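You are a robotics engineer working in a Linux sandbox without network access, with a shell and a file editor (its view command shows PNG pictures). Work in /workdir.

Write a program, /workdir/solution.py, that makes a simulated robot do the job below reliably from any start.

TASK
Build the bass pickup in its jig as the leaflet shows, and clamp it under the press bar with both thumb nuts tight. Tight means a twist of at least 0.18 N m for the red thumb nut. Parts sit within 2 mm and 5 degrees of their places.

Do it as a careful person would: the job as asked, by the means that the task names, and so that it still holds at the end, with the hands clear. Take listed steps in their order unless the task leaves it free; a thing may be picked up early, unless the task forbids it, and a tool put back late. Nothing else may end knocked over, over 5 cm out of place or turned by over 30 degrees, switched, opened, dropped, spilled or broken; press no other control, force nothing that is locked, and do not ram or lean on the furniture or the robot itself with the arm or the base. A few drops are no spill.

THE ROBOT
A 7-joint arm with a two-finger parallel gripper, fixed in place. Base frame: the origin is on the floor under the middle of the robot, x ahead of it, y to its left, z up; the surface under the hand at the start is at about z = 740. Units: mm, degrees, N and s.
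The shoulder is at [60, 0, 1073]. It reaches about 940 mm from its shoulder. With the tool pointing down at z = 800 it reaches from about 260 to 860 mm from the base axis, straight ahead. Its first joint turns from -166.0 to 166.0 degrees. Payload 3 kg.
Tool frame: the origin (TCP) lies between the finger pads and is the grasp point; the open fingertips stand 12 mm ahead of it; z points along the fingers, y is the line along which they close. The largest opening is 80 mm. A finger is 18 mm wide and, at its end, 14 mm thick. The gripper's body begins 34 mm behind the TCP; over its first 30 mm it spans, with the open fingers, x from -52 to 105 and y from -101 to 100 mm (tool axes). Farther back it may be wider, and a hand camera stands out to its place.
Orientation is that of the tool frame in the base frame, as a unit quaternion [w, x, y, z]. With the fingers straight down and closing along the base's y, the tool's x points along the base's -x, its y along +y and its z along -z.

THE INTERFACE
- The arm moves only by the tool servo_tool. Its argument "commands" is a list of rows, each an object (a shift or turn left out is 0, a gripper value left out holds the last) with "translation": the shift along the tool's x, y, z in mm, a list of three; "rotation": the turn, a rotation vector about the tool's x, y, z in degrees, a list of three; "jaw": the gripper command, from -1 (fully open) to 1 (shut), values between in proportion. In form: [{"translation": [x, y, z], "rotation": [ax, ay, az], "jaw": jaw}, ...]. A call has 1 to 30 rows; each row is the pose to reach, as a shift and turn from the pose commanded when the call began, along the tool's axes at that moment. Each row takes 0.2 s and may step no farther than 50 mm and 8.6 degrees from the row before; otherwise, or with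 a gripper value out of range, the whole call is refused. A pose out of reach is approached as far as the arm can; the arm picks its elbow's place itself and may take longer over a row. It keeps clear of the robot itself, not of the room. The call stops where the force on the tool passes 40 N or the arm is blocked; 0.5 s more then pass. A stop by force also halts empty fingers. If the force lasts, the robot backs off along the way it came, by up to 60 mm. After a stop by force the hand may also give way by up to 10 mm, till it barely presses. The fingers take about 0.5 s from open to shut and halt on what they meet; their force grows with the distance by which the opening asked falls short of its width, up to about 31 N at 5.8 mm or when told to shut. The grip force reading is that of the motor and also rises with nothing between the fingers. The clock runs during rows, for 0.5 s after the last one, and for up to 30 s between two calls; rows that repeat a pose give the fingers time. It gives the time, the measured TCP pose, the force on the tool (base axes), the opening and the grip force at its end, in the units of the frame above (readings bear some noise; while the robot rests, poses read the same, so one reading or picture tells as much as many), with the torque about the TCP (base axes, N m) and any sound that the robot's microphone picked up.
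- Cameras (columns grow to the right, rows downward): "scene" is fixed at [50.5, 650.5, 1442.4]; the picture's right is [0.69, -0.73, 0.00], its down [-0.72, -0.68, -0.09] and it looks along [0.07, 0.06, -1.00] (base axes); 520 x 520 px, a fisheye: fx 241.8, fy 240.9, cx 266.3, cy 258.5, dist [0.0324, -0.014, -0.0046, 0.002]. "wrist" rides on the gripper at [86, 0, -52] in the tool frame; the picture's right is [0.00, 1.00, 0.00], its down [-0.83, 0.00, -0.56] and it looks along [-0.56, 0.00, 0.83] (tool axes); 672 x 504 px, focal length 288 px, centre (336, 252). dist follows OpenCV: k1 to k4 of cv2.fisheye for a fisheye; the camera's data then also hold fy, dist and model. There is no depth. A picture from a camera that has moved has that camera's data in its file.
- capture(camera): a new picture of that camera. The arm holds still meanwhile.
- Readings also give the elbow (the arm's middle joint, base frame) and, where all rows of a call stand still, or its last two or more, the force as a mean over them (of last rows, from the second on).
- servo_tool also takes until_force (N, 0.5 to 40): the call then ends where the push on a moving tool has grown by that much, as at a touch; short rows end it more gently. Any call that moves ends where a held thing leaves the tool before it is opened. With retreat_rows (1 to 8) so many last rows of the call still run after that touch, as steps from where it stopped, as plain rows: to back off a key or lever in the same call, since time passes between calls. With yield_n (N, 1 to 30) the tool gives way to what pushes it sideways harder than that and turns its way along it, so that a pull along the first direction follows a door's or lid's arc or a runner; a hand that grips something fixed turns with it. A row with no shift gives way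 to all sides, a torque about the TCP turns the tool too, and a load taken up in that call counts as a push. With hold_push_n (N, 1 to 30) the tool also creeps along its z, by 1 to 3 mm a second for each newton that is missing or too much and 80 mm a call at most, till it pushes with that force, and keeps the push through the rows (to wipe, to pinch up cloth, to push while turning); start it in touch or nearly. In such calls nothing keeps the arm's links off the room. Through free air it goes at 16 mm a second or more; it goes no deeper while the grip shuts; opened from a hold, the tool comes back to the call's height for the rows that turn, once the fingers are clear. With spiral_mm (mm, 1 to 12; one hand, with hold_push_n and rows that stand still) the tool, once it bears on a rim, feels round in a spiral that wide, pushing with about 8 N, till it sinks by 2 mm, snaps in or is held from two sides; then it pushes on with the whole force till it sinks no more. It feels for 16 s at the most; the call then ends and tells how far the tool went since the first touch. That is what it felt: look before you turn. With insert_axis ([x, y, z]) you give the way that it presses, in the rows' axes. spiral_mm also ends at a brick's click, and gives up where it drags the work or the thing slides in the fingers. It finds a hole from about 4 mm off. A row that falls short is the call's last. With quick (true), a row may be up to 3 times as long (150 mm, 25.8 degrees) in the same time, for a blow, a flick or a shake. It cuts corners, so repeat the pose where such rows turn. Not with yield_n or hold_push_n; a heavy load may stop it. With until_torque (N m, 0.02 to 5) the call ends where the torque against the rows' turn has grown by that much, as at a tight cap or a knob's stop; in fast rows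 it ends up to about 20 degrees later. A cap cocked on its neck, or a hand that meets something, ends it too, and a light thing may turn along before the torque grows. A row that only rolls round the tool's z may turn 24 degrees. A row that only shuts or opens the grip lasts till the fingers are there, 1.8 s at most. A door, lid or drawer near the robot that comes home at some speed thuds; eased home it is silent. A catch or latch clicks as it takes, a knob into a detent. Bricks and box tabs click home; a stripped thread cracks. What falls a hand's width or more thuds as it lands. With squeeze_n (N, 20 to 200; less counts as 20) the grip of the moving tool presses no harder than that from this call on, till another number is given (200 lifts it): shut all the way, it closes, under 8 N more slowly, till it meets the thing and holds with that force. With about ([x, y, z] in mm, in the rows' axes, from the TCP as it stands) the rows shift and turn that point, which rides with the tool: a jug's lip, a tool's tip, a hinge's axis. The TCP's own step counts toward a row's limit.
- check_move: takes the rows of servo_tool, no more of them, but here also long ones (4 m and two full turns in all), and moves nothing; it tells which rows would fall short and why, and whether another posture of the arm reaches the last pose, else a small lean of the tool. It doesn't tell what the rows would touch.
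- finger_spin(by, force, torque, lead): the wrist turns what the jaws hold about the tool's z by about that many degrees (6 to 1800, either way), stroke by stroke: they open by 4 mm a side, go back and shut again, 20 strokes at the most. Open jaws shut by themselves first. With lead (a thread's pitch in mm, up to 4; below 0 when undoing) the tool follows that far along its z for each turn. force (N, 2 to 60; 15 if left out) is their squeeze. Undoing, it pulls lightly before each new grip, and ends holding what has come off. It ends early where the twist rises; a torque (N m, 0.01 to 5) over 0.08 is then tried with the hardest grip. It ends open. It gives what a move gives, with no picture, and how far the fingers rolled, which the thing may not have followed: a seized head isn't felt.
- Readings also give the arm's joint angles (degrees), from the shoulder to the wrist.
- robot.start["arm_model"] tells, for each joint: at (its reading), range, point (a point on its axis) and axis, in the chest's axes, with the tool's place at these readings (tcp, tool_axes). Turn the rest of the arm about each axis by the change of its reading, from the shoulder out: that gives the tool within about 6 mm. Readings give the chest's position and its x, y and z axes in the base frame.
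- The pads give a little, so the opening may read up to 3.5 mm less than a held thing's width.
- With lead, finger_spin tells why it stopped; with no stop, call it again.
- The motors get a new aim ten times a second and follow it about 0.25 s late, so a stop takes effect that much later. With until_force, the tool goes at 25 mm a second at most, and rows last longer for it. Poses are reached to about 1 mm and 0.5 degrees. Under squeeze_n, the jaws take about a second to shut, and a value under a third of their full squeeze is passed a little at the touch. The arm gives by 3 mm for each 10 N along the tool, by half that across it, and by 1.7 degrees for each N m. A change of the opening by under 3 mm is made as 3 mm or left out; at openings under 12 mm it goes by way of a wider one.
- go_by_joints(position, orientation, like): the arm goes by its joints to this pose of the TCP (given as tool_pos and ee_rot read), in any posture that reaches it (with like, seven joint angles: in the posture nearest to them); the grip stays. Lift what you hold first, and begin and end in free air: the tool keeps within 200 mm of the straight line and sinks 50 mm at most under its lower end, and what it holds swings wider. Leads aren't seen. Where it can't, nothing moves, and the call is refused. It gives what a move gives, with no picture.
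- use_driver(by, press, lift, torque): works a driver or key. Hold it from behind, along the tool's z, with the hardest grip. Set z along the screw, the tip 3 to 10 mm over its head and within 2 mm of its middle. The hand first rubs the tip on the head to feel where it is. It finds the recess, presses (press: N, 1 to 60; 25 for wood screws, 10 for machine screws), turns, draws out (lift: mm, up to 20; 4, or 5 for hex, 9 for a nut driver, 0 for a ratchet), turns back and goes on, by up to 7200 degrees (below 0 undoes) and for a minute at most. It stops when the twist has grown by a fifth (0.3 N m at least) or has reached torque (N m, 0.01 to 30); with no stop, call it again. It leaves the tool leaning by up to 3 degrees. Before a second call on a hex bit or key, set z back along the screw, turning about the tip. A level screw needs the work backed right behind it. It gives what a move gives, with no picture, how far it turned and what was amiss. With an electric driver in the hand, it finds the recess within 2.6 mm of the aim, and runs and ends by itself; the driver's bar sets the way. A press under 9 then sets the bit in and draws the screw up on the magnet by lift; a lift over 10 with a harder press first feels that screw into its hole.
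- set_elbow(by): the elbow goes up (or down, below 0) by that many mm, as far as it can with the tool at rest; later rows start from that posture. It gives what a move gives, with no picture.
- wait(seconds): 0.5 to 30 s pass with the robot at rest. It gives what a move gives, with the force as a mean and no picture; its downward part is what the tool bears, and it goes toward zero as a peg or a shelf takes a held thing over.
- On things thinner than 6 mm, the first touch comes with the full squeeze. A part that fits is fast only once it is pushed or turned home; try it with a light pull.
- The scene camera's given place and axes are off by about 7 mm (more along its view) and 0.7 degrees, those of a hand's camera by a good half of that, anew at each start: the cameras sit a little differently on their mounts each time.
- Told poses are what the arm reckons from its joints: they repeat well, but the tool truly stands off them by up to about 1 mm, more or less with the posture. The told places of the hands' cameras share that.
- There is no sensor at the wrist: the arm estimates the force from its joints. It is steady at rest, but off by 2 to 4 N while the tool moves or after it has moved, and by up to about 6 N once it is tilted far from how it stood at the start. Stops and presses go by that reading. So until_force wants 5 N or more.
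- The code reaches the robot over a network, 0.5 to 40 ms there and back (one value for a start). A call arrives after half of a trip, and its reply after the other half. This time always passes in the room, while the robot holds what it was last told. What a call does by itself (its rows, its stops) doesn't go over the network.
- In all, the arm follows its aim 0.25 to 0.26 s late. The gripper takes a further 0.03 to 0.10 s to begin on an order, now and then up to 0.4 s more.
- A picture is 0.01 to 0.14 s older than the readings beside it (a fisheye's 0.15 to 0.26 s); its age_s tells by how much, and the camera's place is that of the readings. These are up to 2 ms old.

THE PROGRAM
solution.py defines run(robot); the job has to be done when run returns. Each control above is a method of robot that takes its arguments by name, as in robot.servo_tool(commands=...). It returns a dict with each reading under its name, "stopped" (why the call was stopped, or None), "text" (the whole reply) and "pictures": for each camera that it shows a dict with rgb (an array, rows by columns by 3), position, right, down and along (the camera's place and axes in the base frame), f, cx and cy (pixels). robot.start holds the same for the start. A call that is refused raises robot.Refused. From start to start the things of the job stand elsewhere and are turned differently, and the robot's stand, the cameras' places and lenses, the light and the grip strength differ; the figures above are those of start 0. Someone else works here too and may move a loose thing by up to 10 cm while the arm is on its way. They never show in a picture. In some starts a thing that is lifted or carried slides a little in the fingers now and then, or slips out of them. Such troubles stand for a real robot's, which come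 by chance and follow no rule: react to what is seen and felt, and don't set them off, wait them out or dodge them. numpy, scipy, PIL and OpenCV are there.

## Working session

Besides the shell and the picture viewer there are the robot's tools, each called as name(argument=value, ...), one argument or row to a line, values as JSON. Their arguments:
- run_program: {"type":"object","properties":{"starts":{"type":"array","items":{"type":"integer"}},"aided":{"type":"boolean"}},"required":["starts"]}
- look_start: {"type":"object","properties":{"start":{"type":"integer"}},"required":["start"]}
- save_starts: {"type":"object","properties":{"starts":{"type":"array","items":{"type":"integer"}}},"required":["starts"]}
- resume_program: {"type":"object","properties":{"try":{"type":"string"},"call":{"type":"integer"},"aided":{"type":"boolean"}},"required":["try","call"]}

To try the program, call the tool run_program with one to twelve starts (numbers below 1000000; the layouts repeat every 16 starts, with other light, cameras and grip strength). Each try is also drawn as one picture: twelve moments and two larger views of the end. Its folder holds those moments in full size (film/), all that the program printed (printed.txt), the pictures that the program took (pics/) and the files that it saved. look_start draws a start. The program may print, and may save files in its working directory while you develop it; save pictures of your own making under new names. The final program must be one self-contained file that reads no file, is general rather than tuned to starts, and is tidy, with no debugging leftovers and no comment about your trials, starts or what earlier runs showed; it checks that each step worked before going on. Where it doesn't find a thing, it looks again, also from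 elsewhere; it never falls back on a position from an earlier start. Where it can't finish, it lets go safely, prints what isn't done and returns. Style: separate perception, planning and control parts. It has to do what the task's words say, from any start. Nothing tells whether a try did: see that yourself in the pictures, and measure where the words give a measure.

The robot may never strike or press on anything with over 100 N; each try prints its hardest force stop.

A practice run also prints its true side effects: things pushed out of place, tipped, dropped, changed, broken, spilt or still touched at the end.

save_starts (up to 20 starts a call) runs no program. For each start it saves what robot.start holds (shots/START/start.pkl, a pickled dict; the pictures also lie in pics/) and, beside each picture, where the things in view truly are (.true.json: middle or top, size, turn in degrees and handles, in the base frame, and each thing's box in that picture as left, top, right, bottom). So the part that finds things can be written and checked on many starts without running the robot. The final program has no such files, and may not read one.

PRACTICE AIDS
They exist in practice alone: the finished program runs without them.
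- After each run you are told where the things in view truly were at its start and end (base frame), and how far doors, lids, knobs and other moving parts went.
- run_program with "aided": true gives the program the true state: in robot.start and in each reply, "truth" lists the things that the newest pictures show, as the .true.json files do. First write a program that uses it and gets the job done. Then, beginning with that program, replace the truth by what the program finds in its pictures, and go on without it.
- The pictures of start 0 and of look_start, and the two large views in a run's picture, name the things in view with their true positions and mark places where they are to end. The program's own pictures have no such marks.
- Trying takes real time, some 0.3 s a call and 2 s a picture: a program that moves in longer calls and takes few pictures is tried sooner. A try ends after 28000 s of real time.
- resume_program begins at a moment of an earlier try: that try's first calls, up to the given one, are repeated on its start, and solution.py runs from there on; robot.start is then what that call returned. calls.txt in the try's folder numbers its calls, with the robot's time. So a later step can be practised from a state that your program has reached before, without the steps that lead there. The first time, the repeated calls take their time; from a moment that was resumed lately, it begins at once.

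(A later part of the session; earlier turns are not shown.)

View /workdir/view/g0.png

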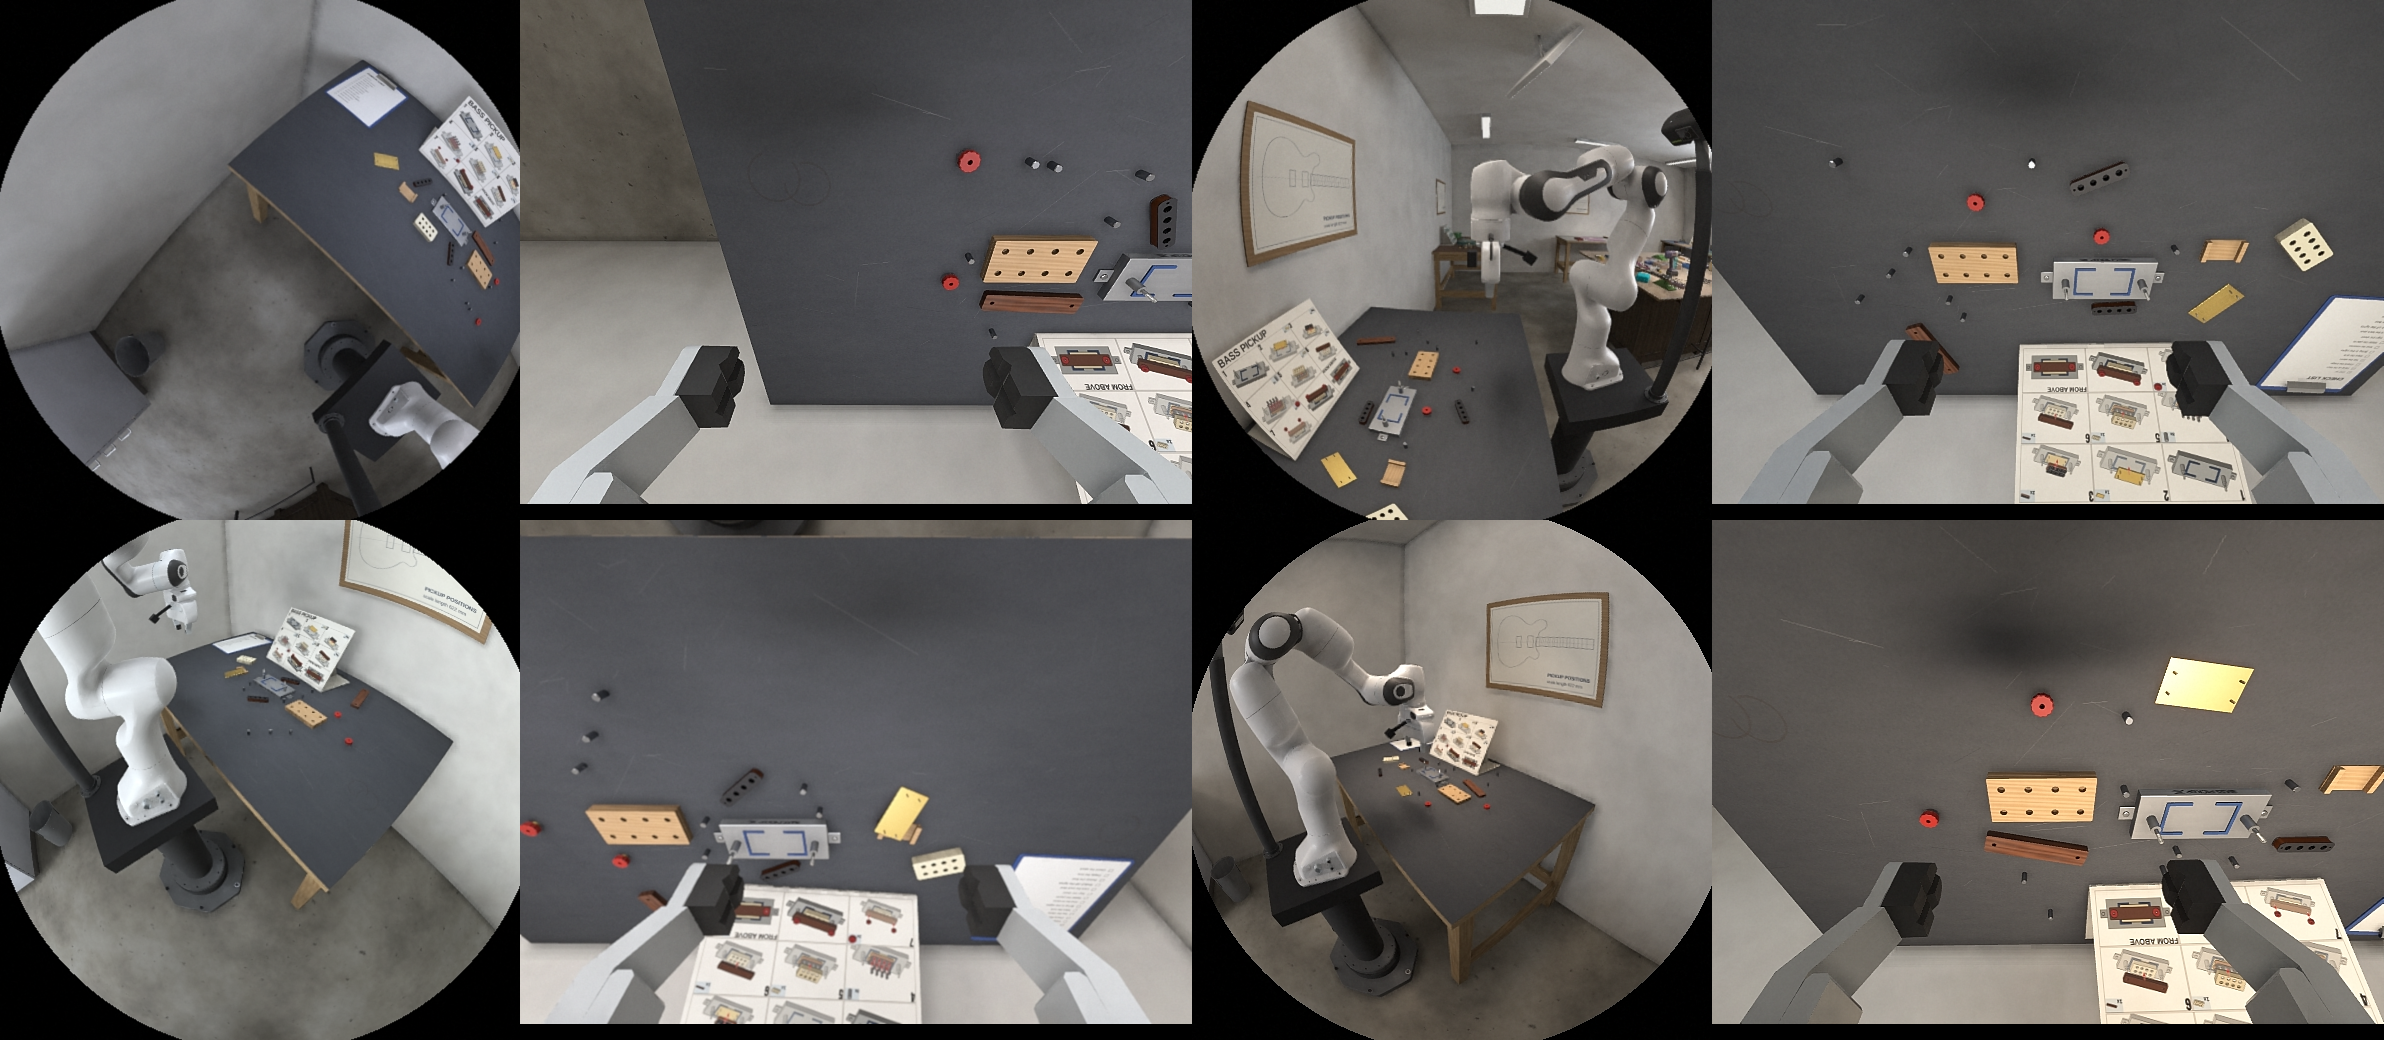

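View /workdir/view/g1.png

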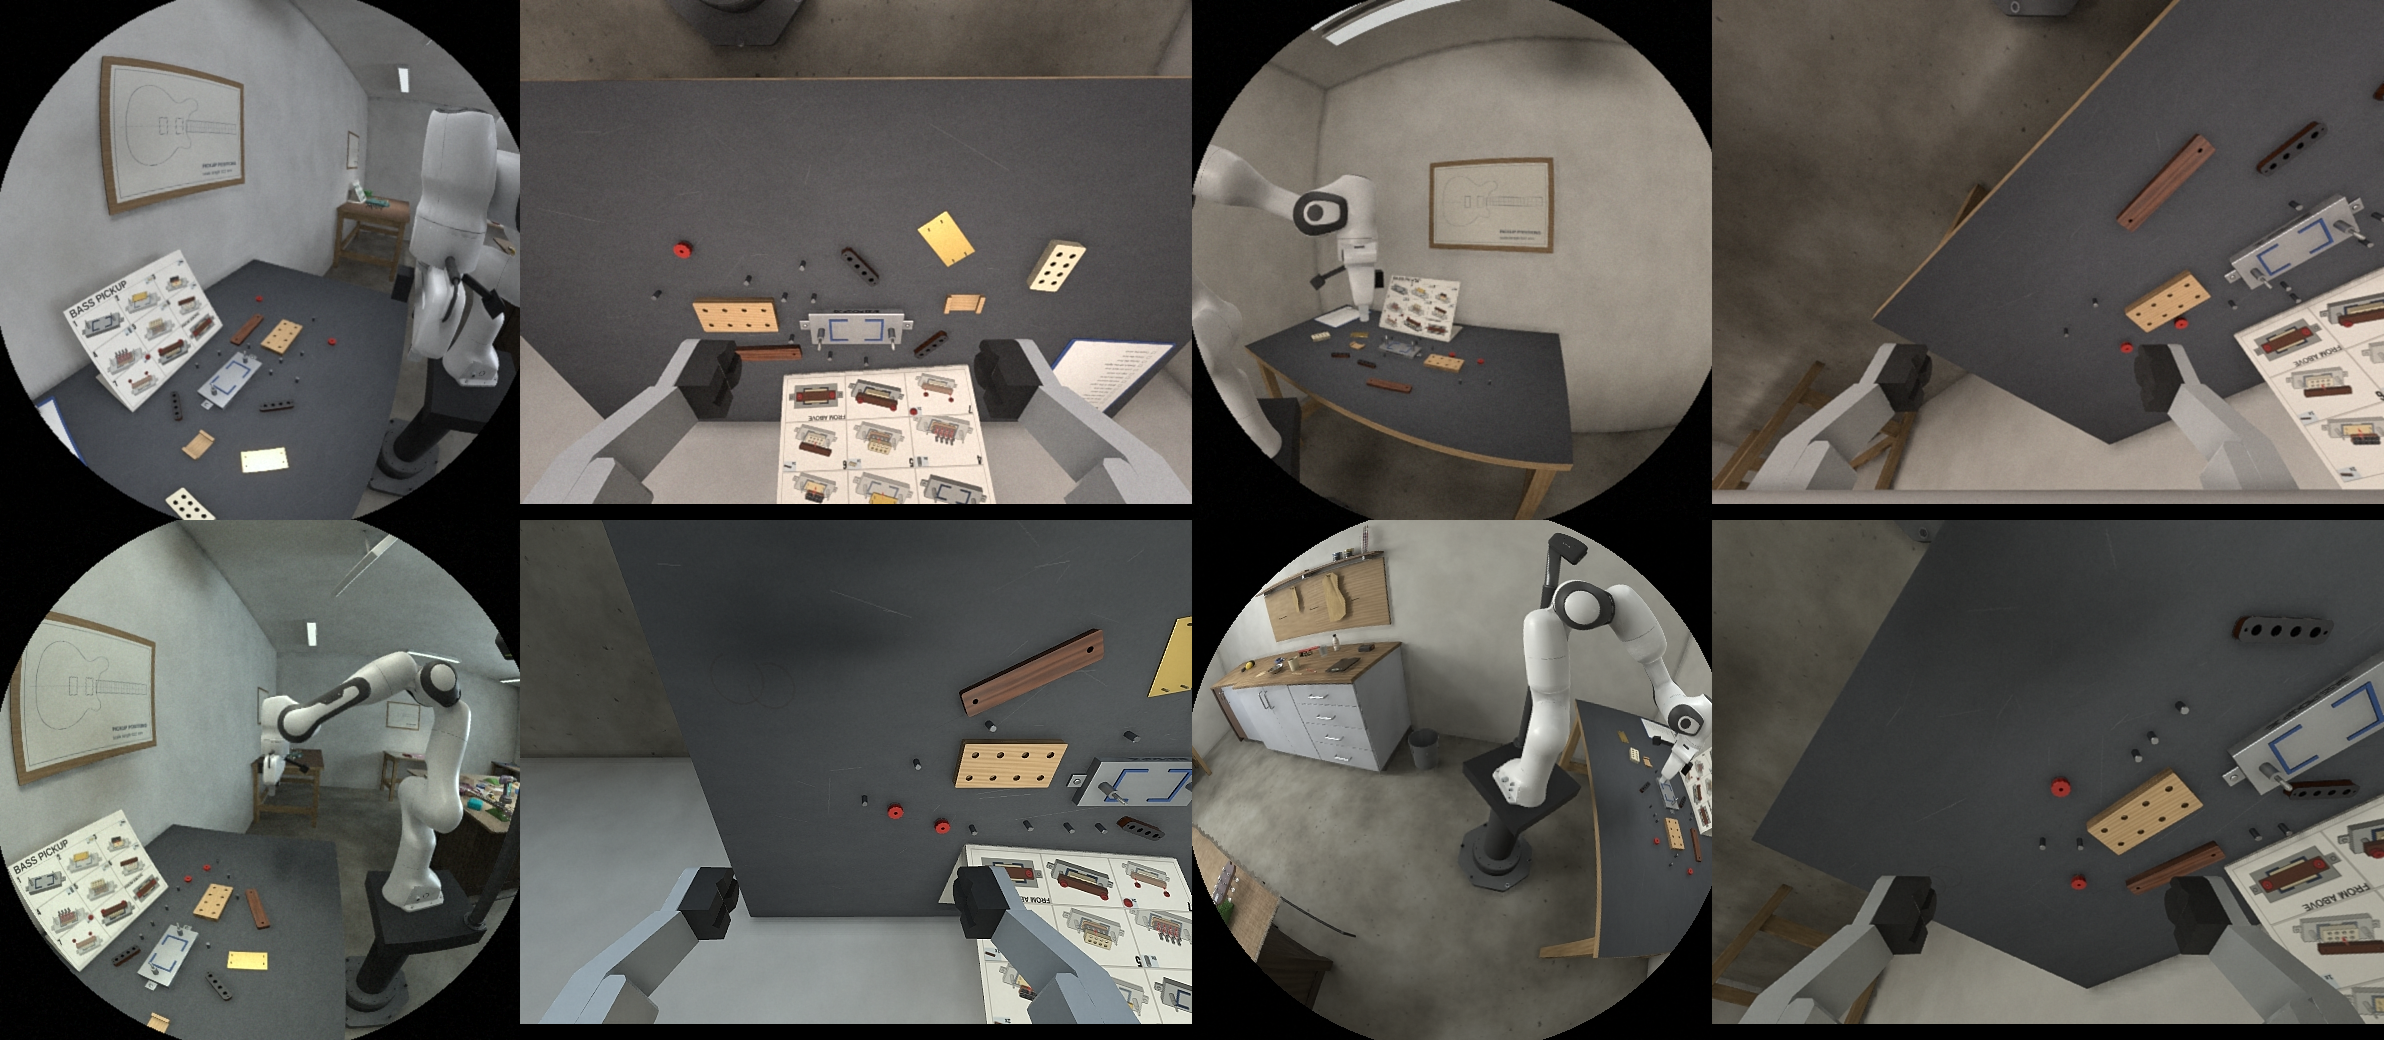

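```bash
mkdir -p /workdir/dev; cd /workdir; cat > dev/base.py <<'EOF'
import numpy as np, pickle, math
from scipy.spatial.transform import Rotation as Rot
DOWN = np.diag([-1.0, 1.0, -1.0])
def quat_R(q): return Rot.from_quat([q[1], q[2], q[3], q[0]]).as_matrix()
def R_quat(R):
    q = Rot.from_matrix(R).as_quat(); return [q[3], q[0], q[1], q[2]]
def ori(yaw=0, pitch=0, roll=0):
    """pitch>0 swings the fingers (and camera) forward"""
    return Rot.from_euler('z', yaw, degrees=True).as_matrix() @ Rot.from_euler('y', -pitch, degrees=True).as_matrix() @ Rot.from_euler('x', roll, degrees=True).as_matrix() @ DOWN
class Arm:
    def __init__(s, robot):
        s.r = robot; s.n = 0; s.take(robot.start); s.cp = s.p.copy(); s.cR = s.R.copy(); s.jaw = -1
    def take(s, rep):
        s.rep = rep; s.p = np.array(rep['tool_pos'], float); s.R = quat_R(rep['ee_rot']); return rep
    def rows(s, poses, jaw=None):
        out = []
        for p, R in poses:
            row = {'translation': [float(v) for v in s.cR.T @ (p - s.cp)], 'rotation': [float(v) for v in np.degrees(Rot.from_matrix(s.cR.T @ R).as_rotvec())]}
            if jaw is not None: row['jaw'] = float(jaw)
            out.append(row)
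        return out
    def go(s, p, R=None, step=40, astep=8, jaw=None, hold=0, **kw):
        p = np.array(p, float); R = s.cR if R is None else R
        rv = Rot.from_matrix(s.cR.T @ R).as_rotvec()
        n = max(1, math.ceil(np.linalg.norm(p - s.cp) / step), math.ceil(np.degrees(np.linalg.norm(rv)) / astep))
        poses = [(s.cp + (p - s.cp) * k / n, s.cR @ Rot.from_rotvec(rv * k / n).as_matrix()) for k in range(1, n + 1)]
        poses += [poses[-1]] * hold
        while poses:
            part, poses = poses[:20], poses[20:]
            rep = s.take(s.r.servo_tool(commands=s.rows(part, jaw), **kw))
            if rep['stopped']:
                s.cp, s.cR = s.p.copy(), s.R.copy(); print('stopped', rep['stopped']); break
            s.cp, s.cR = part[-1]
        return rep
    def shot(s, name=None):
        rep = s.r.capture(camera='wrist')
        s.n += 1
        pickle.dump((rep, s.rep), open(f'shot_{name or s.n}.pkl', 'wb'))
        return rep
EOF
cat dev/base.py > solution.py; cat >> solution.py <<'EOF'
def run(robot):
    a = Arm(robot)
    r = a.go([600, 280, 1060], ori(0, 30)); print(r['text'], r.keys(), r['pictures'].keys())
    r = a.shot(); print(r['text'], r.keys())
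    a.go([700, 280, 1030], ori(0, 30)); a.shot()
    a.go([620, 280, 900], ori(0, 0)); a.shot()
    a.go([640, 280, 880], ori(0, -20)); a.shot(); print(a.rep['text'])
    a.go([620, 75, 860], ori(0, -20)); a.shot(); print(a.rep['text'])
    a.go([620, 460, 860], ori(0, -20)); a.shot(); print(a.rep['text'])
    a.go([560, 600, 860], ori(0, -20)); a.shot(); print(a.rep['text'])
EOF
```

```text
(no output)
```

run_program(
  starts=[0],
  aided=true,
)

```text
start 0: the program ran to its end; ended at 13 s after 14 calls; force stops 0; side effects: none; picture: runs/002_start0/film.png
truly, at the start (base frame, mm): brass baseplate middle [623.0, 626.0, 746.0], turned 129.0 degrees; wound coil middle [548.0, 232.0, 747.0], turned 30.0 degrees; wound coil middle [669.0, 477.0, 747.0], turned -31.0 degrees; rod magnet middle [777.0, 56.0, 749.0], turned 62.0 degrees; rod magnet middle [468.0, 49.0, 749.0], turned 139.0 degrees; rod magnet middle [545.0, 158.0, 749.0], turned -25.0 degrees; rod magnet middle [479.0, 166.0, 749.0], turned 120.0 degrees; rod magnet middle [464.0, 19.0, 749.0], turned 17.0 degrees; rod magnet middle [607.0, -25.0, 749.0], turned -66.0 degrees; pickup cover shell middle [534.0, 375.0, 748.0], turned -92.0 degrees; press bar middle [700.0, 100.0, 746.0], turned -93.0 degrees; red thumb nut middle [654.0, -45.0, 747.0], turned -86.0 degrees; red thumb nut middle [462.0, -58.0, 747.0], turned -138.0 degrees; magnet holder middle [610.0, 75.0, 748.0], turned -90.0 degrees
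truly, at the end (base frame, mm): brass baseplate middle [623.0, 626.0, 746.0], turned 129.0 degrees; wound coil middle [548.0, 232.0, 747.0], turned 30.0 degrees; wound coil middle [669.0, 477.0, 747.0], turned -31.0 degrees; pickup cover shell middle [534.0, 375.0, 748.0], turned -92.0 degrees; press bar middle [700.0, 100.0, 746.0], turned -93.0 degrees; red thumb nut middle [654.0, -45.0, 747.0], turned -86.0 degrees; plate rest middle [585.0, 500.0, 745.0], turned -90.0 degrees; pickup leaflet middle [878.0, 351.0, 873.0], turned -90.0 degrees; clipboard middle [855.0, 850.0, 749.0], turned -94.0 degrees
, -0.08]
grip_width: 80.0
gripper_force: 0.0
joint angles: [18.2, 1.7, 10.2, 126.6, -31.1, 28.2, 52.9]
elbow: [142.1, 41.9, 1386.0]
joints allow a turn about the tool's z of: [60.0, -260.0]
chest position: [0.0, -0.1, 1073.1]
chest axes: [[1.0, 0.0001, 0.0], [-0.0001, 1.0, 0.0001], [0.0, -0.0001, 1.0]] dict_keys(['stopped', 'text', 'time_s', 'tool_pos', 'ee_rot', 'contact_force', 'wrist_torque', 'grip_width', 'gripper_force', 'joint angles', 'elbow', "joints allow a turn about the tool's z of", 'chest position', 'chest axes', 'truth', 'pictures']) dict_keys([])
taken dict_keys(['stopped', 'text', 'taken', 'truth', 'pictures'])
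time_s: 6.8
tool_pos: [640.1, 280.4, 880.0]
ee_rot: [-0.174, -0.002, 0.985, 0.001]
contact_force: [-1.0, 1.9, -0.3]
wrist_torque: [-0.23, 0.06, -0.04]
grip_width: 80.0
gripper_force: 0.1
joint angles: [9.4, 41.5, 18.1, 86.1, -3.7, 72.3, 26.6]
elbow: [320.0, 69.1, 1258.1]
joints allow a turn about the tool's z of: [100.0, -260.0]
chest position: [-0.1, 0.1, 1073.1]
chest axes: [[1.0, 0.0, 0.0], [0.0, 1.0, -0.0001], [0.0, 0.0001, 1.0]]
time_s: 8.5
tool_pos: [620.0, 75.0, 860.2]
ee_rot: [-0.172, -0.001, 0.985, 0.002]
contact_force: [0.1, 1.6, -0.1]
wrist_torque: [-0.24, 0.04, 0.03]
grip_width: 80.0
gripper_force: 0.0
joint angles: [-4.8, 30.3, 12.8, 107.0, -4.2, 63.2, 9.8]
elbow: [289.1, -1.0, 1305.0]
joints allow a turn about the tool's z of: [120.0, -250.0]
chest position: [0.1, 0.1, 1073.1]
chest axes: [[1.0, 0.0, -0.0001], [0.0, 1.0, -0.0001], [0.0001, 0.0001, 1.0]]
time_s: 11.1
tool_pos: [620.9, 459.6, 860.8]
ee_rot: [-0.171, -0.001, 0.985, -0.001]
contact_force: [0.3, 0.8, -0.8]
wrist_torque: [-0.2, 0.0, 0.01]
grip_width: 80.0
gripper_force: 0.1
joint angles: [26.6, 60.2, 17.8, 55.8, -3.5, 81.3, 38.8]
elbow: [329.2, 163.2, 1162.0]
joints allow a turn about the tool's z of: [90.0, -260.0]
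chest position: [0.0, -0.0, 1073.1]
chest axes: [[1.0, 0.0001, 0.0], [-0.0001, 1.0, 0.0], [0.0, 0.0, 1.0]]
time_s: 13.1
tool_pos: [584.5, 541.4, 861.0]
ee_rot: [-0.172, -0.001, 0.985, 0.0]
contact_force: [-1.0, -0.4, -0.5]
wrist_torque: [0.1, 0.03, -0.03]
grip_width: 80.0
gripper_force: 0.1
joint angles: [36.8, 73.8, 17.8, 30.4, -3.4, 91.2, 44.4]
elbow: [304.9, 214.9, 1086.0]
out of reach, approached as far as the arm can: row 3 (row 3: the arm is stretched; short by 26.0 mm and 0.0 degrees)
joints allow a turn about the tool's z of: [80.0, -260.0]
chest position: [0.0, -0.0, 1073.1]
chest axes: [[1.0, 0.0, 0.0], [0.0, 1.0, 0.0], [0.0, 0.0, 1.0]]
```

```bash
cd /workdir; ls -R runs; cat runs/002_start0/calls.txt; head -20 runs/002_start0/printed.txt
```

```text
runs:
002_start0

runs/002_start0:
calls.txt
film
film.png
pics
printed.txt
shot_1.pkl
shot_2.pkl
shot_3.pkl
shot_4.pkl
shot_5.pkl
shot_6.pkl
shot_7.pkl
solution.py

runs/002_start0/film:
00_0s.png
01_0s.png
02_6s.png
03_6s.png
04_6s.png
05_6s.png
06_11s.png
07_11s.png
08_11s.png
09_11s.png
10_13s.png
11_13s.png

runs/002_start0/pics:
000_scene.json
000_scene.png
000_wrist.json
000_wrist.png
002_wrist.json
002_wrist.png
004_wrist.json
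004_wrist.png
007_wrist.json
007_wrist.png
009_wrist.json
009_wrist.png
011_wrist.json
011_wrist.png
014_wrist.json
014_wrist.png
016_wrist.json
016_wrist.png
1 3.1 s servo_tool
2 3.1 s capture
3 4.3 s servo_tool
4 4.3 s capture
5 5.6 s servo_tool
6 5.6 s capture
7 6.8 s servo_tool
8 6.8 s capture
9 8.5 s servo_tool
10 8.5 s capture
11 11.1 s servo_tool
12 11.1 s capture
13 13.1 s servo_tool
14 13.1 s capture
time_s: 3.1
tool_pos: [600.7, 281.0, 1060.9]
ee_rot: [0.26, -0.001, 0.966, -0.001]
contact_force: [1.2, -0.1, -0.7]
wrist_torque: [-0.01, 0.04, -0.08]
grip_width: 80.0
gripper_force: 0.0
joint angles: [18.2, 1.7, 10.2, 126.6, -31.1, 28.2, 52.9]
elbow: [142.1, 41.9, 1386.0]
joints allow a turn about the tool's z of: [60.0, -260.0]
chest position: [0.0, -0.1, 1073.1]
chest axes: [[1.0, 0.0001, 0.0], [-0.0001, 1.0, 0.0001], [0.0, -0.0001, 1.0]] dict_keys(['stopped', 'text', 'time_s', 'tool_pos', 'ee_rot', 'contact_force', 'wrist_torque', 'grip_width', 'gripper_force', 'joint angles', 'elbow', "joints allow a turn about the tool's z of", 'chest position', 'chest axes', 'truth', 'pictures']) dict_keys([])
taken dict_keys(['stopped', 'text', 'taken', 'truth', 'pictures'])
time_s: 6.8
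tool_pos: [640.1, 280.4, 880.0]
ee_rot: [-0.174, -0.002, 0.985, 0.001]
contact_force: [-1.0, 1.9, -0.3]
wrist_torque: [-0.23, 0.06, -0.04]
grip_width: 80.0
gripper_force: 0.1
```

```bash
cd /workdir; python3 -c "
from PIL import Image
import glob
fs=sorted(glob.glob('runs/002_start0/pics/*_wrist.png'))[1:]
for i in (0,1):
    Image.open(fs[i]).rotate(180).resize((1344,1008),Image.LANCZOS).save(f'view/leaf{i}.png')
"
```

```text
(no output)
```

View /workdir/view/leaf1.png

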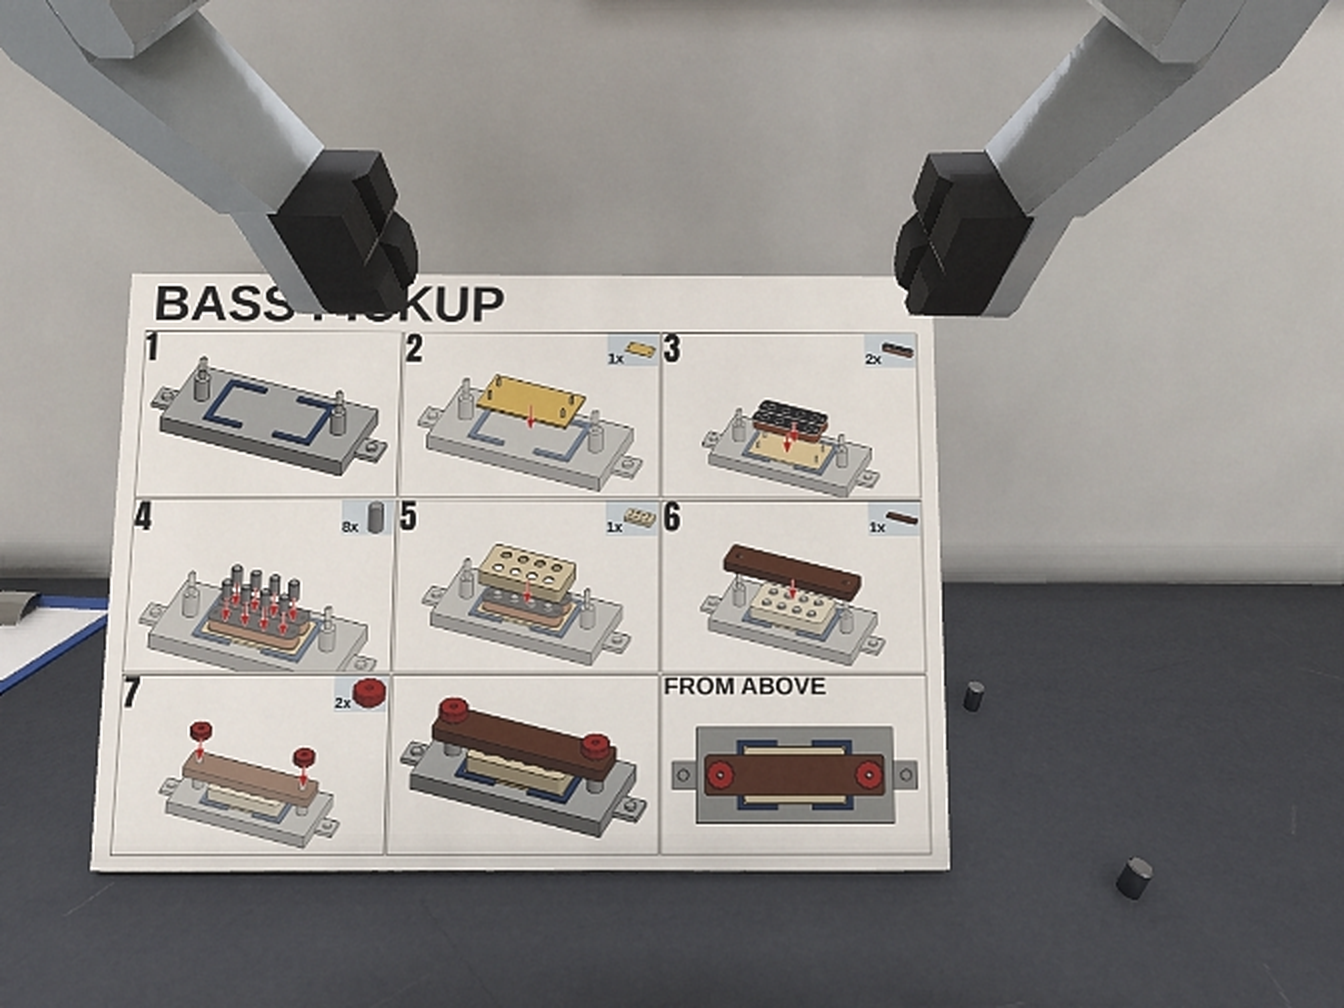

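View /workdir/runs/002_start0/film.png

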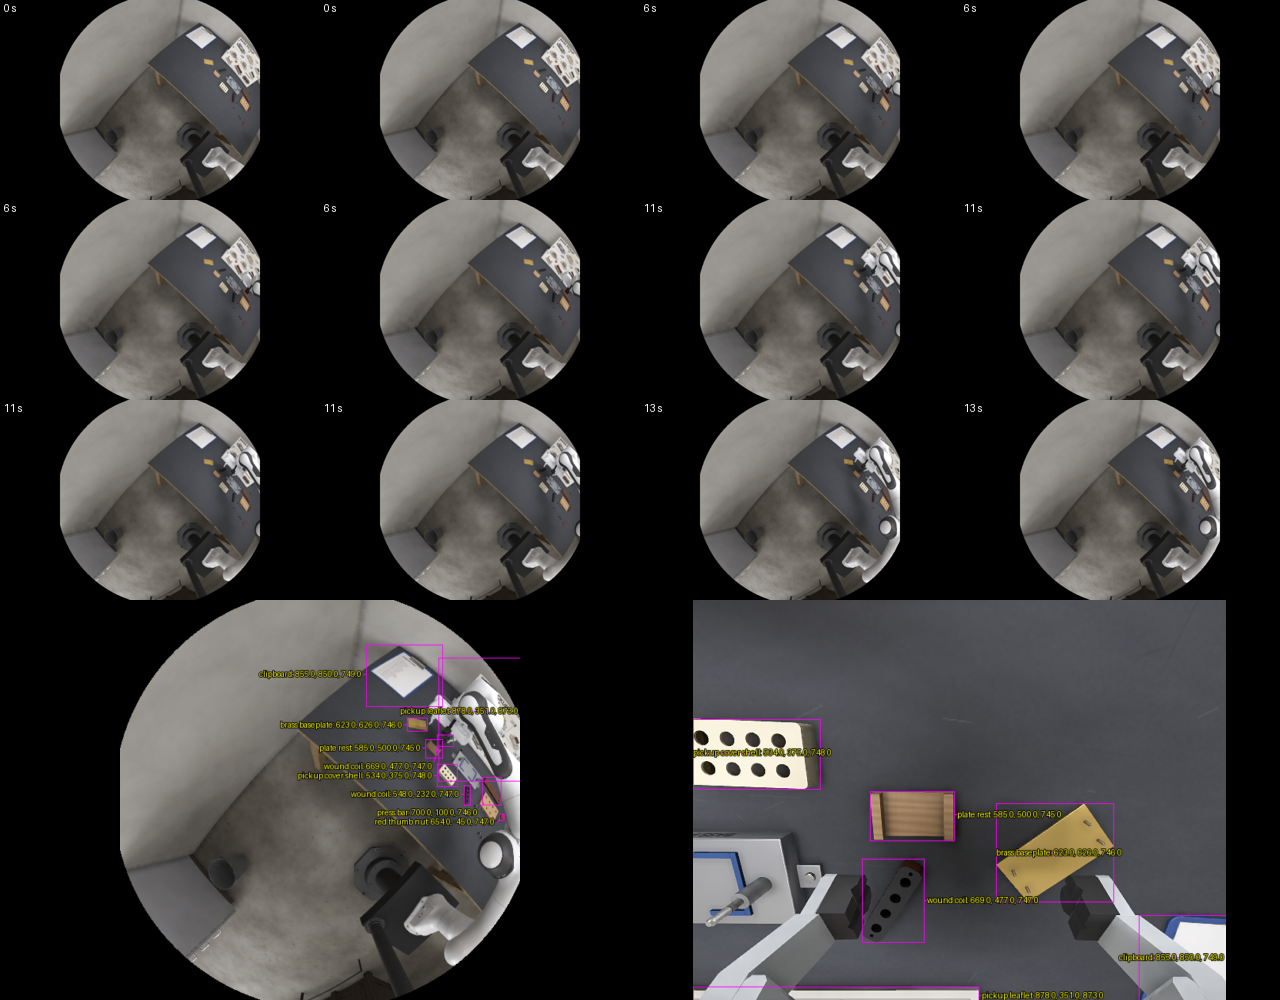

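```bash
cd /workdir; python3 -c "
from PIL import Image
import glob, numpy as np
fs=sorted(glob.glob('runs/002_start0/pics/*_wrist.png'))[1:]
ims=[np.array(Image.open(f).convert('RGB')) for f in fs[2:6]]
Image.fromarray(np.vstack([np.hstack(ims[:2]),np.hstack(ims[2:])])).resize((2016,1512),Image.LANCZOS).save('view/a.png')
import pickle
for i in range(1,8):
    r,m=pickle.load(open(f'runs/002_start0/shot_{i}.pkl','rb'))
    print(i,r['taken'], m['tool_pos'],m['ee_rot'],{k:v for k,v in r['pictures']['wrist'].items() if k!='rgb'})
    if i in (3,4,7):
      for t in r['truth']: print('   ',t)
"
```

```text
1  [600.7, 281.0, 1060.9] [0.26, -0.001, 0.966, -0.001] {'position': array([ 500.5,  281.4, 1063.4]), 'right': array([-2.4e-03,  1.0e+00, -7.0e-04]), 'down': array([0.4333, 0.0017, 0.9012]), 'along': array([ 0.9012,  0.0018, -0.4333]), 'f': 287.5, 'cx': 336.0, 'cy': 252.0, 'age_s': 0.044}
2  [700.9, 280.0, 1030.8] [0.258, -0.001, 0.966, -0.001] {'position': array([ 600.5,  280.1, 1033.9]), 'right': array([-0.0017,  1.    , -0.0016]), 'down': array([0.4376, 0.0022, 0.8992]), 'along': array([ 8.992e-01,  7.000e-04, -4.376e-01]), 'f': 287.5, 'cx': 336.0, 'cy': 252.0, 'age_s': 0.022}
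3  [620.2, 279.9, 900.2] [0.0, 0.001, 1.0, 0.003] {'position': array([534.2, 280.1, 953.1]), 'right': array([1.0e-04, 1.0e+00, 5.7e-03]), 'down': array([ 0.8277, -0.0033,  0.5611]), 'along': array([ 0.5612,  0.0046, -0.8277]), 'f': 287.5, 'cx': 336.0, 'cy': 252.0, 'age_s': 0.034}
    {'name': 'brass baseplate', 'centre': [623.0, 626.0, 746.0], 'size': [94.0, 51.0, 12.0], 'yaw': 129.0, 'tilt': 0, 'foot_top_z': [740.0, 752.0]}
    {'name': 'wound coil', 'centre': [548.0, 232.0, 747.0], 'size': [87.0, 22.0, 14.0], 'yaw': 30.0, 'tilt': 0, 'foot_top_z': [740.0, 754.0]}
    {'name': 'wound coil', 'centre': [669.0, 477.0, 747.0], 'size': [87.0, 22.0, 14.0], 'yaw': -31.0, 'tilt': 0, 'foot_top_z': [740.0, 754.0]}
    {'name': 'rod magnet', 'centre': [777.0, 56.0, 749.0], 'size': [10.0, 10.0, 19.0], 'yaw': 62.0, 'tilt': 0, 'foot_top_z': [740.0, 759.0]}
    {'name': 'rod magnet', 'centre': [545.0, 158.0, 749.0], 'size': [10.0, 10.0, 19.0], 'yaw': -25.0, 'tilt': 0, 'foot_top_z': [740.0, 759.0]}
    {'name': 'rod magnet', 'centre': [706.0, 381.0, 749.0], 'size': [10.0, 10.0, 19.0], 'yaw': 14.0, 'tilt': 0, 'foot_top_z': [740.0, 759.0]}
    {'name': 'pickup cover shell', 'centre': [534.0, 375.0, 748.0], 'size': [92.0, 49.0, 16.0], 'yaw': -92.0, 'tilt': 0, 'foot_top_z': [740.0, 756.0]}
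    {'name': 'press bar', 'centre': [700.0, 100.0, 746.0], 'size': [164.0, 36.0, 12.0], 'yaw': -93.0, 'tilt': 0, 'foot_top_z': [740.0, 752.0]}
    {'name': 'red thumb nut', 'centre': [654.0, -45.0, 747.0], 'size': [26.0, 26.0, 15.0], 'yaw': -86.0, 'tilt': 0, 'foot_top_z': [740.0, 755.0]}
    {'name': 'red thumb nut', 'centre': [462.0, -58.0, 747.0], 'size': [26.0, 26.0, 15.0], 'yaw': -138.0, 'tilt': 0, 'foot_top_z': [740.0, 755.0]}
    {'name': 'magnet holder', 'centre': [610.0, 75.0, 748.0], 'size': [144.0, 76.0, 17.0], 'yaw': -90.0, 'tilt': 0, 'foot_top_z': [740.0, 757.0]}
    {'name': 'pickup leaflet', 'centre': [878.0, 351.0, 873.0], 'size': [420.0, 193.0, 265.0], 'yaw': -90.0, 'tilt': 0, 'foot_top_z': [740.0, 1005.0]}
    {'name': 'plate rest', 'centre': [585.0, 500.0, 745.0], 'size': [68.0, 40.0, 11.0], 'yaw': -90.0, 'tilt': 0, 'foot_top_z': [740.0, 751.0]}
4  [640.1, 280.4, 880.0] [-0.174, -0.002, 0.985, 0.001] {'position': array([576.9, 280.5, 959.6]), 'right': array([-4.3e-03,  1.0e+00,  5.0e-04]), 'down': array([0.9695, 0.004 , 0.2451]), 'along': array([ 0.2451,  0.0016, -0.9695]), 'f': 287.5, 'cx': 336.0, 'cy': 252.0, 'age_s': 0.022}
    {'name': 'brass baseplate', 'centre': [623.0, 626.0, 746.0], 'size': [94.0, 51.0, 12.0], 'yaw': 129.0, 'tilt': 0, 'foot_top_z': [740.0, 752.0]}
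    {'name': 'wound coil', 'centre': [548.0, 232.0, 747.0], 'size': [87.0, 22.0, 14.0], 'yaw': 30.0, 'tilt': 0, 'foot_top_z': [740.0, 754.0]}
    {'name': 'wound coil', 'centre': [669.0, 477.0, 747.0], 'size': [87.0, 22.0, 14.0], 'yaw': -31.0, 'tilt': 0, 'foot_top_z': [740.0, 754.0]}
    {'name': 'rod magnet', 'centre': [777.0, 56.0, 749.0], 'size': [10.0, 10.0, 19.0], 'yaw': 62.0, 'tilt': 0, 'foot_top_z': [740.0, 759.0]}
    {'name': 'rod magnet', 'centre': [545.0, 158.0, 749.0], 'size': [10.0, 10.0, 19.0], 'yaw': -25.0, 'tilt': 0, 'foot_top_z': [740.0, 759.0]}
    {'name': 'rod magnet', 'centre': [479.0, 166.0, 749.0], 'size': [10.0, 10.0, 19.0], 'yaw': 120.0, 'tilt': 0, 'foot_top_z': [740.0, 759.0]}
    {'name': 'rod magnet', 'centre': [706.0, 381.0, 749.0], 'size': [10.0, 10.0, 19.0], 'yaw': 14.0, 'tilt': 0, 'foot_top_z': [740.0, 759.0]}
    {'name': 'pickup cover shell', 'centre': [534.0, 375.0, 748.0], 'size': [92.0, 49.0, 16.0], 'yaw': -92.0, 'tilt': 0, 'foot_top_z': [740.0, 756.0]}
    {'name': 'press bar', 'centre': [700.0, 100.0, 746.0], 'size': [164.0, 36.0, 12.0], 'yaw': -93.0, 'tilt': 0, 'foot_top_z': [740.0, 752.0]}
    {'name': 'red thumb nut', 'centre': [654.0, -45.0, 747.0], 'size': [26.0, 26.0, 15.0], 'yaw': -86.0, 'tilt': 0, 'foot_top_z': [740.0, 755.0]}
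    {'name': 'red thumb nut', 'centre': [462.0, -58.0, 747.0], 'size': [26.0, 26.0, 15.0], 'yaw': -138.0, 'tilt': 0, 'foot_top_z': [740.0, 755.0]}
    {'name': 'magnet holder', 'centre': [610.0, 75.0, 748.0], 'size': [144.0, 76.0, 17.0], 'yaw': -90.0, 'tilt': 0, 'foot_top_z': [740.0, 757.0]}
    {'name': 'pickup leaflet', 'centre': [878.0, 351.0, 873.0], 'size': [420.0, 193.0, 265.0], 'yaw': -90.0, 'tilt': 0, 'foot_top_z': [740.0, 1005.0]}
    {'name': 'plate rest', 'centre': [585.0, 500.0, 745.0], 'size': [68.0, 40.0, 11.0], 'yaw': -90.0, 'tilt': 0, 'foot_top_z': [740.0, 751.0]}
5  [620.0, 75.0, 860.2] [-0.172, -0.001, 0.985, 0.002] {'position': array([556.7,  74.8, 939.6]), 'right': array([-0.0033,  1.    ,  0.0027]), 'down': array([0.9688, 0.0024, 0.2478]), 'along': array([ 0.2478,  0.0035, -0.9688]), 'f': 287.5, 'cx': 336.0, 'cy': 252.0, 'age_s': 0.045}
6  [620.9, 459.6, 860.8] [-0.171, -0.001, 0.985, -0.001] {'position': array([557.6, 460.2, 940.1]), 'right': array([-0.0035,  1.    , -0.0019]), 'down': array([0.9685, 0.0039, 0.249 ]), 'along': array([ 0.249 , -0.001 , -0.9685]), 'f': 287.5, 'cx': 336.0, 'cy': 252.0, 'age_s': 0.028}
7  [584.5, 541.4, 861.0] [-0.172, -0.001, 0.985, 0.0] {'position': array([521.4, 541.3, 940.2]), 'right': array([-3.1e-03,  1.0e+00,  3.0e-04]), 'down': array([0.9688, 0.003 , 0.248 ]), 'along': array([ 0.248 ,  0.001 , -0.9688]), 'f': 287.5, 'cx': 336.0, 'cy': 252.0, 'age_s': 0.036}
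    {'name': 'brass baseplate', 'centre': [623.0, 626.0, 746.0], 'size': [94.0, 51.0, 12.0], 'yaw': 129.0, 'tilt': 0, 'foot_top_z': [740.0, 752.0]}
    {'name': 'wound coil', 'centre': [548.0, 232.0, 747.0], 'size': [87.0, 22.0, 14.0], 'yaw': 30.0, 'tilt': 0, 'foot_top_z': [740.0, 754.0]}
    {'name': 'wound coil', 'centre': [669.0, 477.0, 747.0], 'size': [87.0, 22.0, 14.0], 'yaw': -31.0, 'tilt': 0, 'foot_top_z': [740.0, 754.0]}
    {'name': 'pickup cover shell', 'centre': [534.0, 375.0, 748.0], 'size': [92.0, 49.0, 16.0], 'yaw': -92.0, 'tilt': 0, 'foot_top_z': [740.0, 756.0]}
    {'name': 'press bar', 'centre': [700.0, 100.0, 746.0], 'size': [164.0, 36.0, 12.0], 'yaw': -93.0, 'tilt': 0, 'foot_top_z': [740.0, 752.0]}
    {'name': 'red thumb nut', 'centre': [654.0, -45.0, 747.0], 'size': [26.0, 26.0, 15.0], 'yaw': -86.0, 'tilt': 0, 'foot_top_z': [740.0, 755.0]}
    {'name': 'red thumb nut', 'centre': [462.0, -58.0, 747.0], 'size': [26.0, 26.0, 15.0], 'yaw': -138.0, 'tilt': 0, 'foot_top_z': [740.0, 755.0]}
    {'name': 'plate rest', 'centre': [585.0, 500.0, 745.0], 'size': [68.0, 40.0, 11.0], 'yaw': -90.0, 'tilt': 0, 'foot_top_z': [740.0, 751.0]}
    {'name': 'pickup leaflet', 'centre': [878.0, 351.0, 873.0], 'size': [420.0, 193.0, 265.0], 'yaw': -90.0, 'tilt': 0, 'foot_top_z': [740.0, 1005.0]}
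    {'name': 'clipboard', 'centre': [855.0, 850.0, 749.0], 'size': [228.0, 320.0, 18.0], 'yaw': -94.0, 'tilt': 0, 'foot_top_z': [740.0, 758.0]}
```

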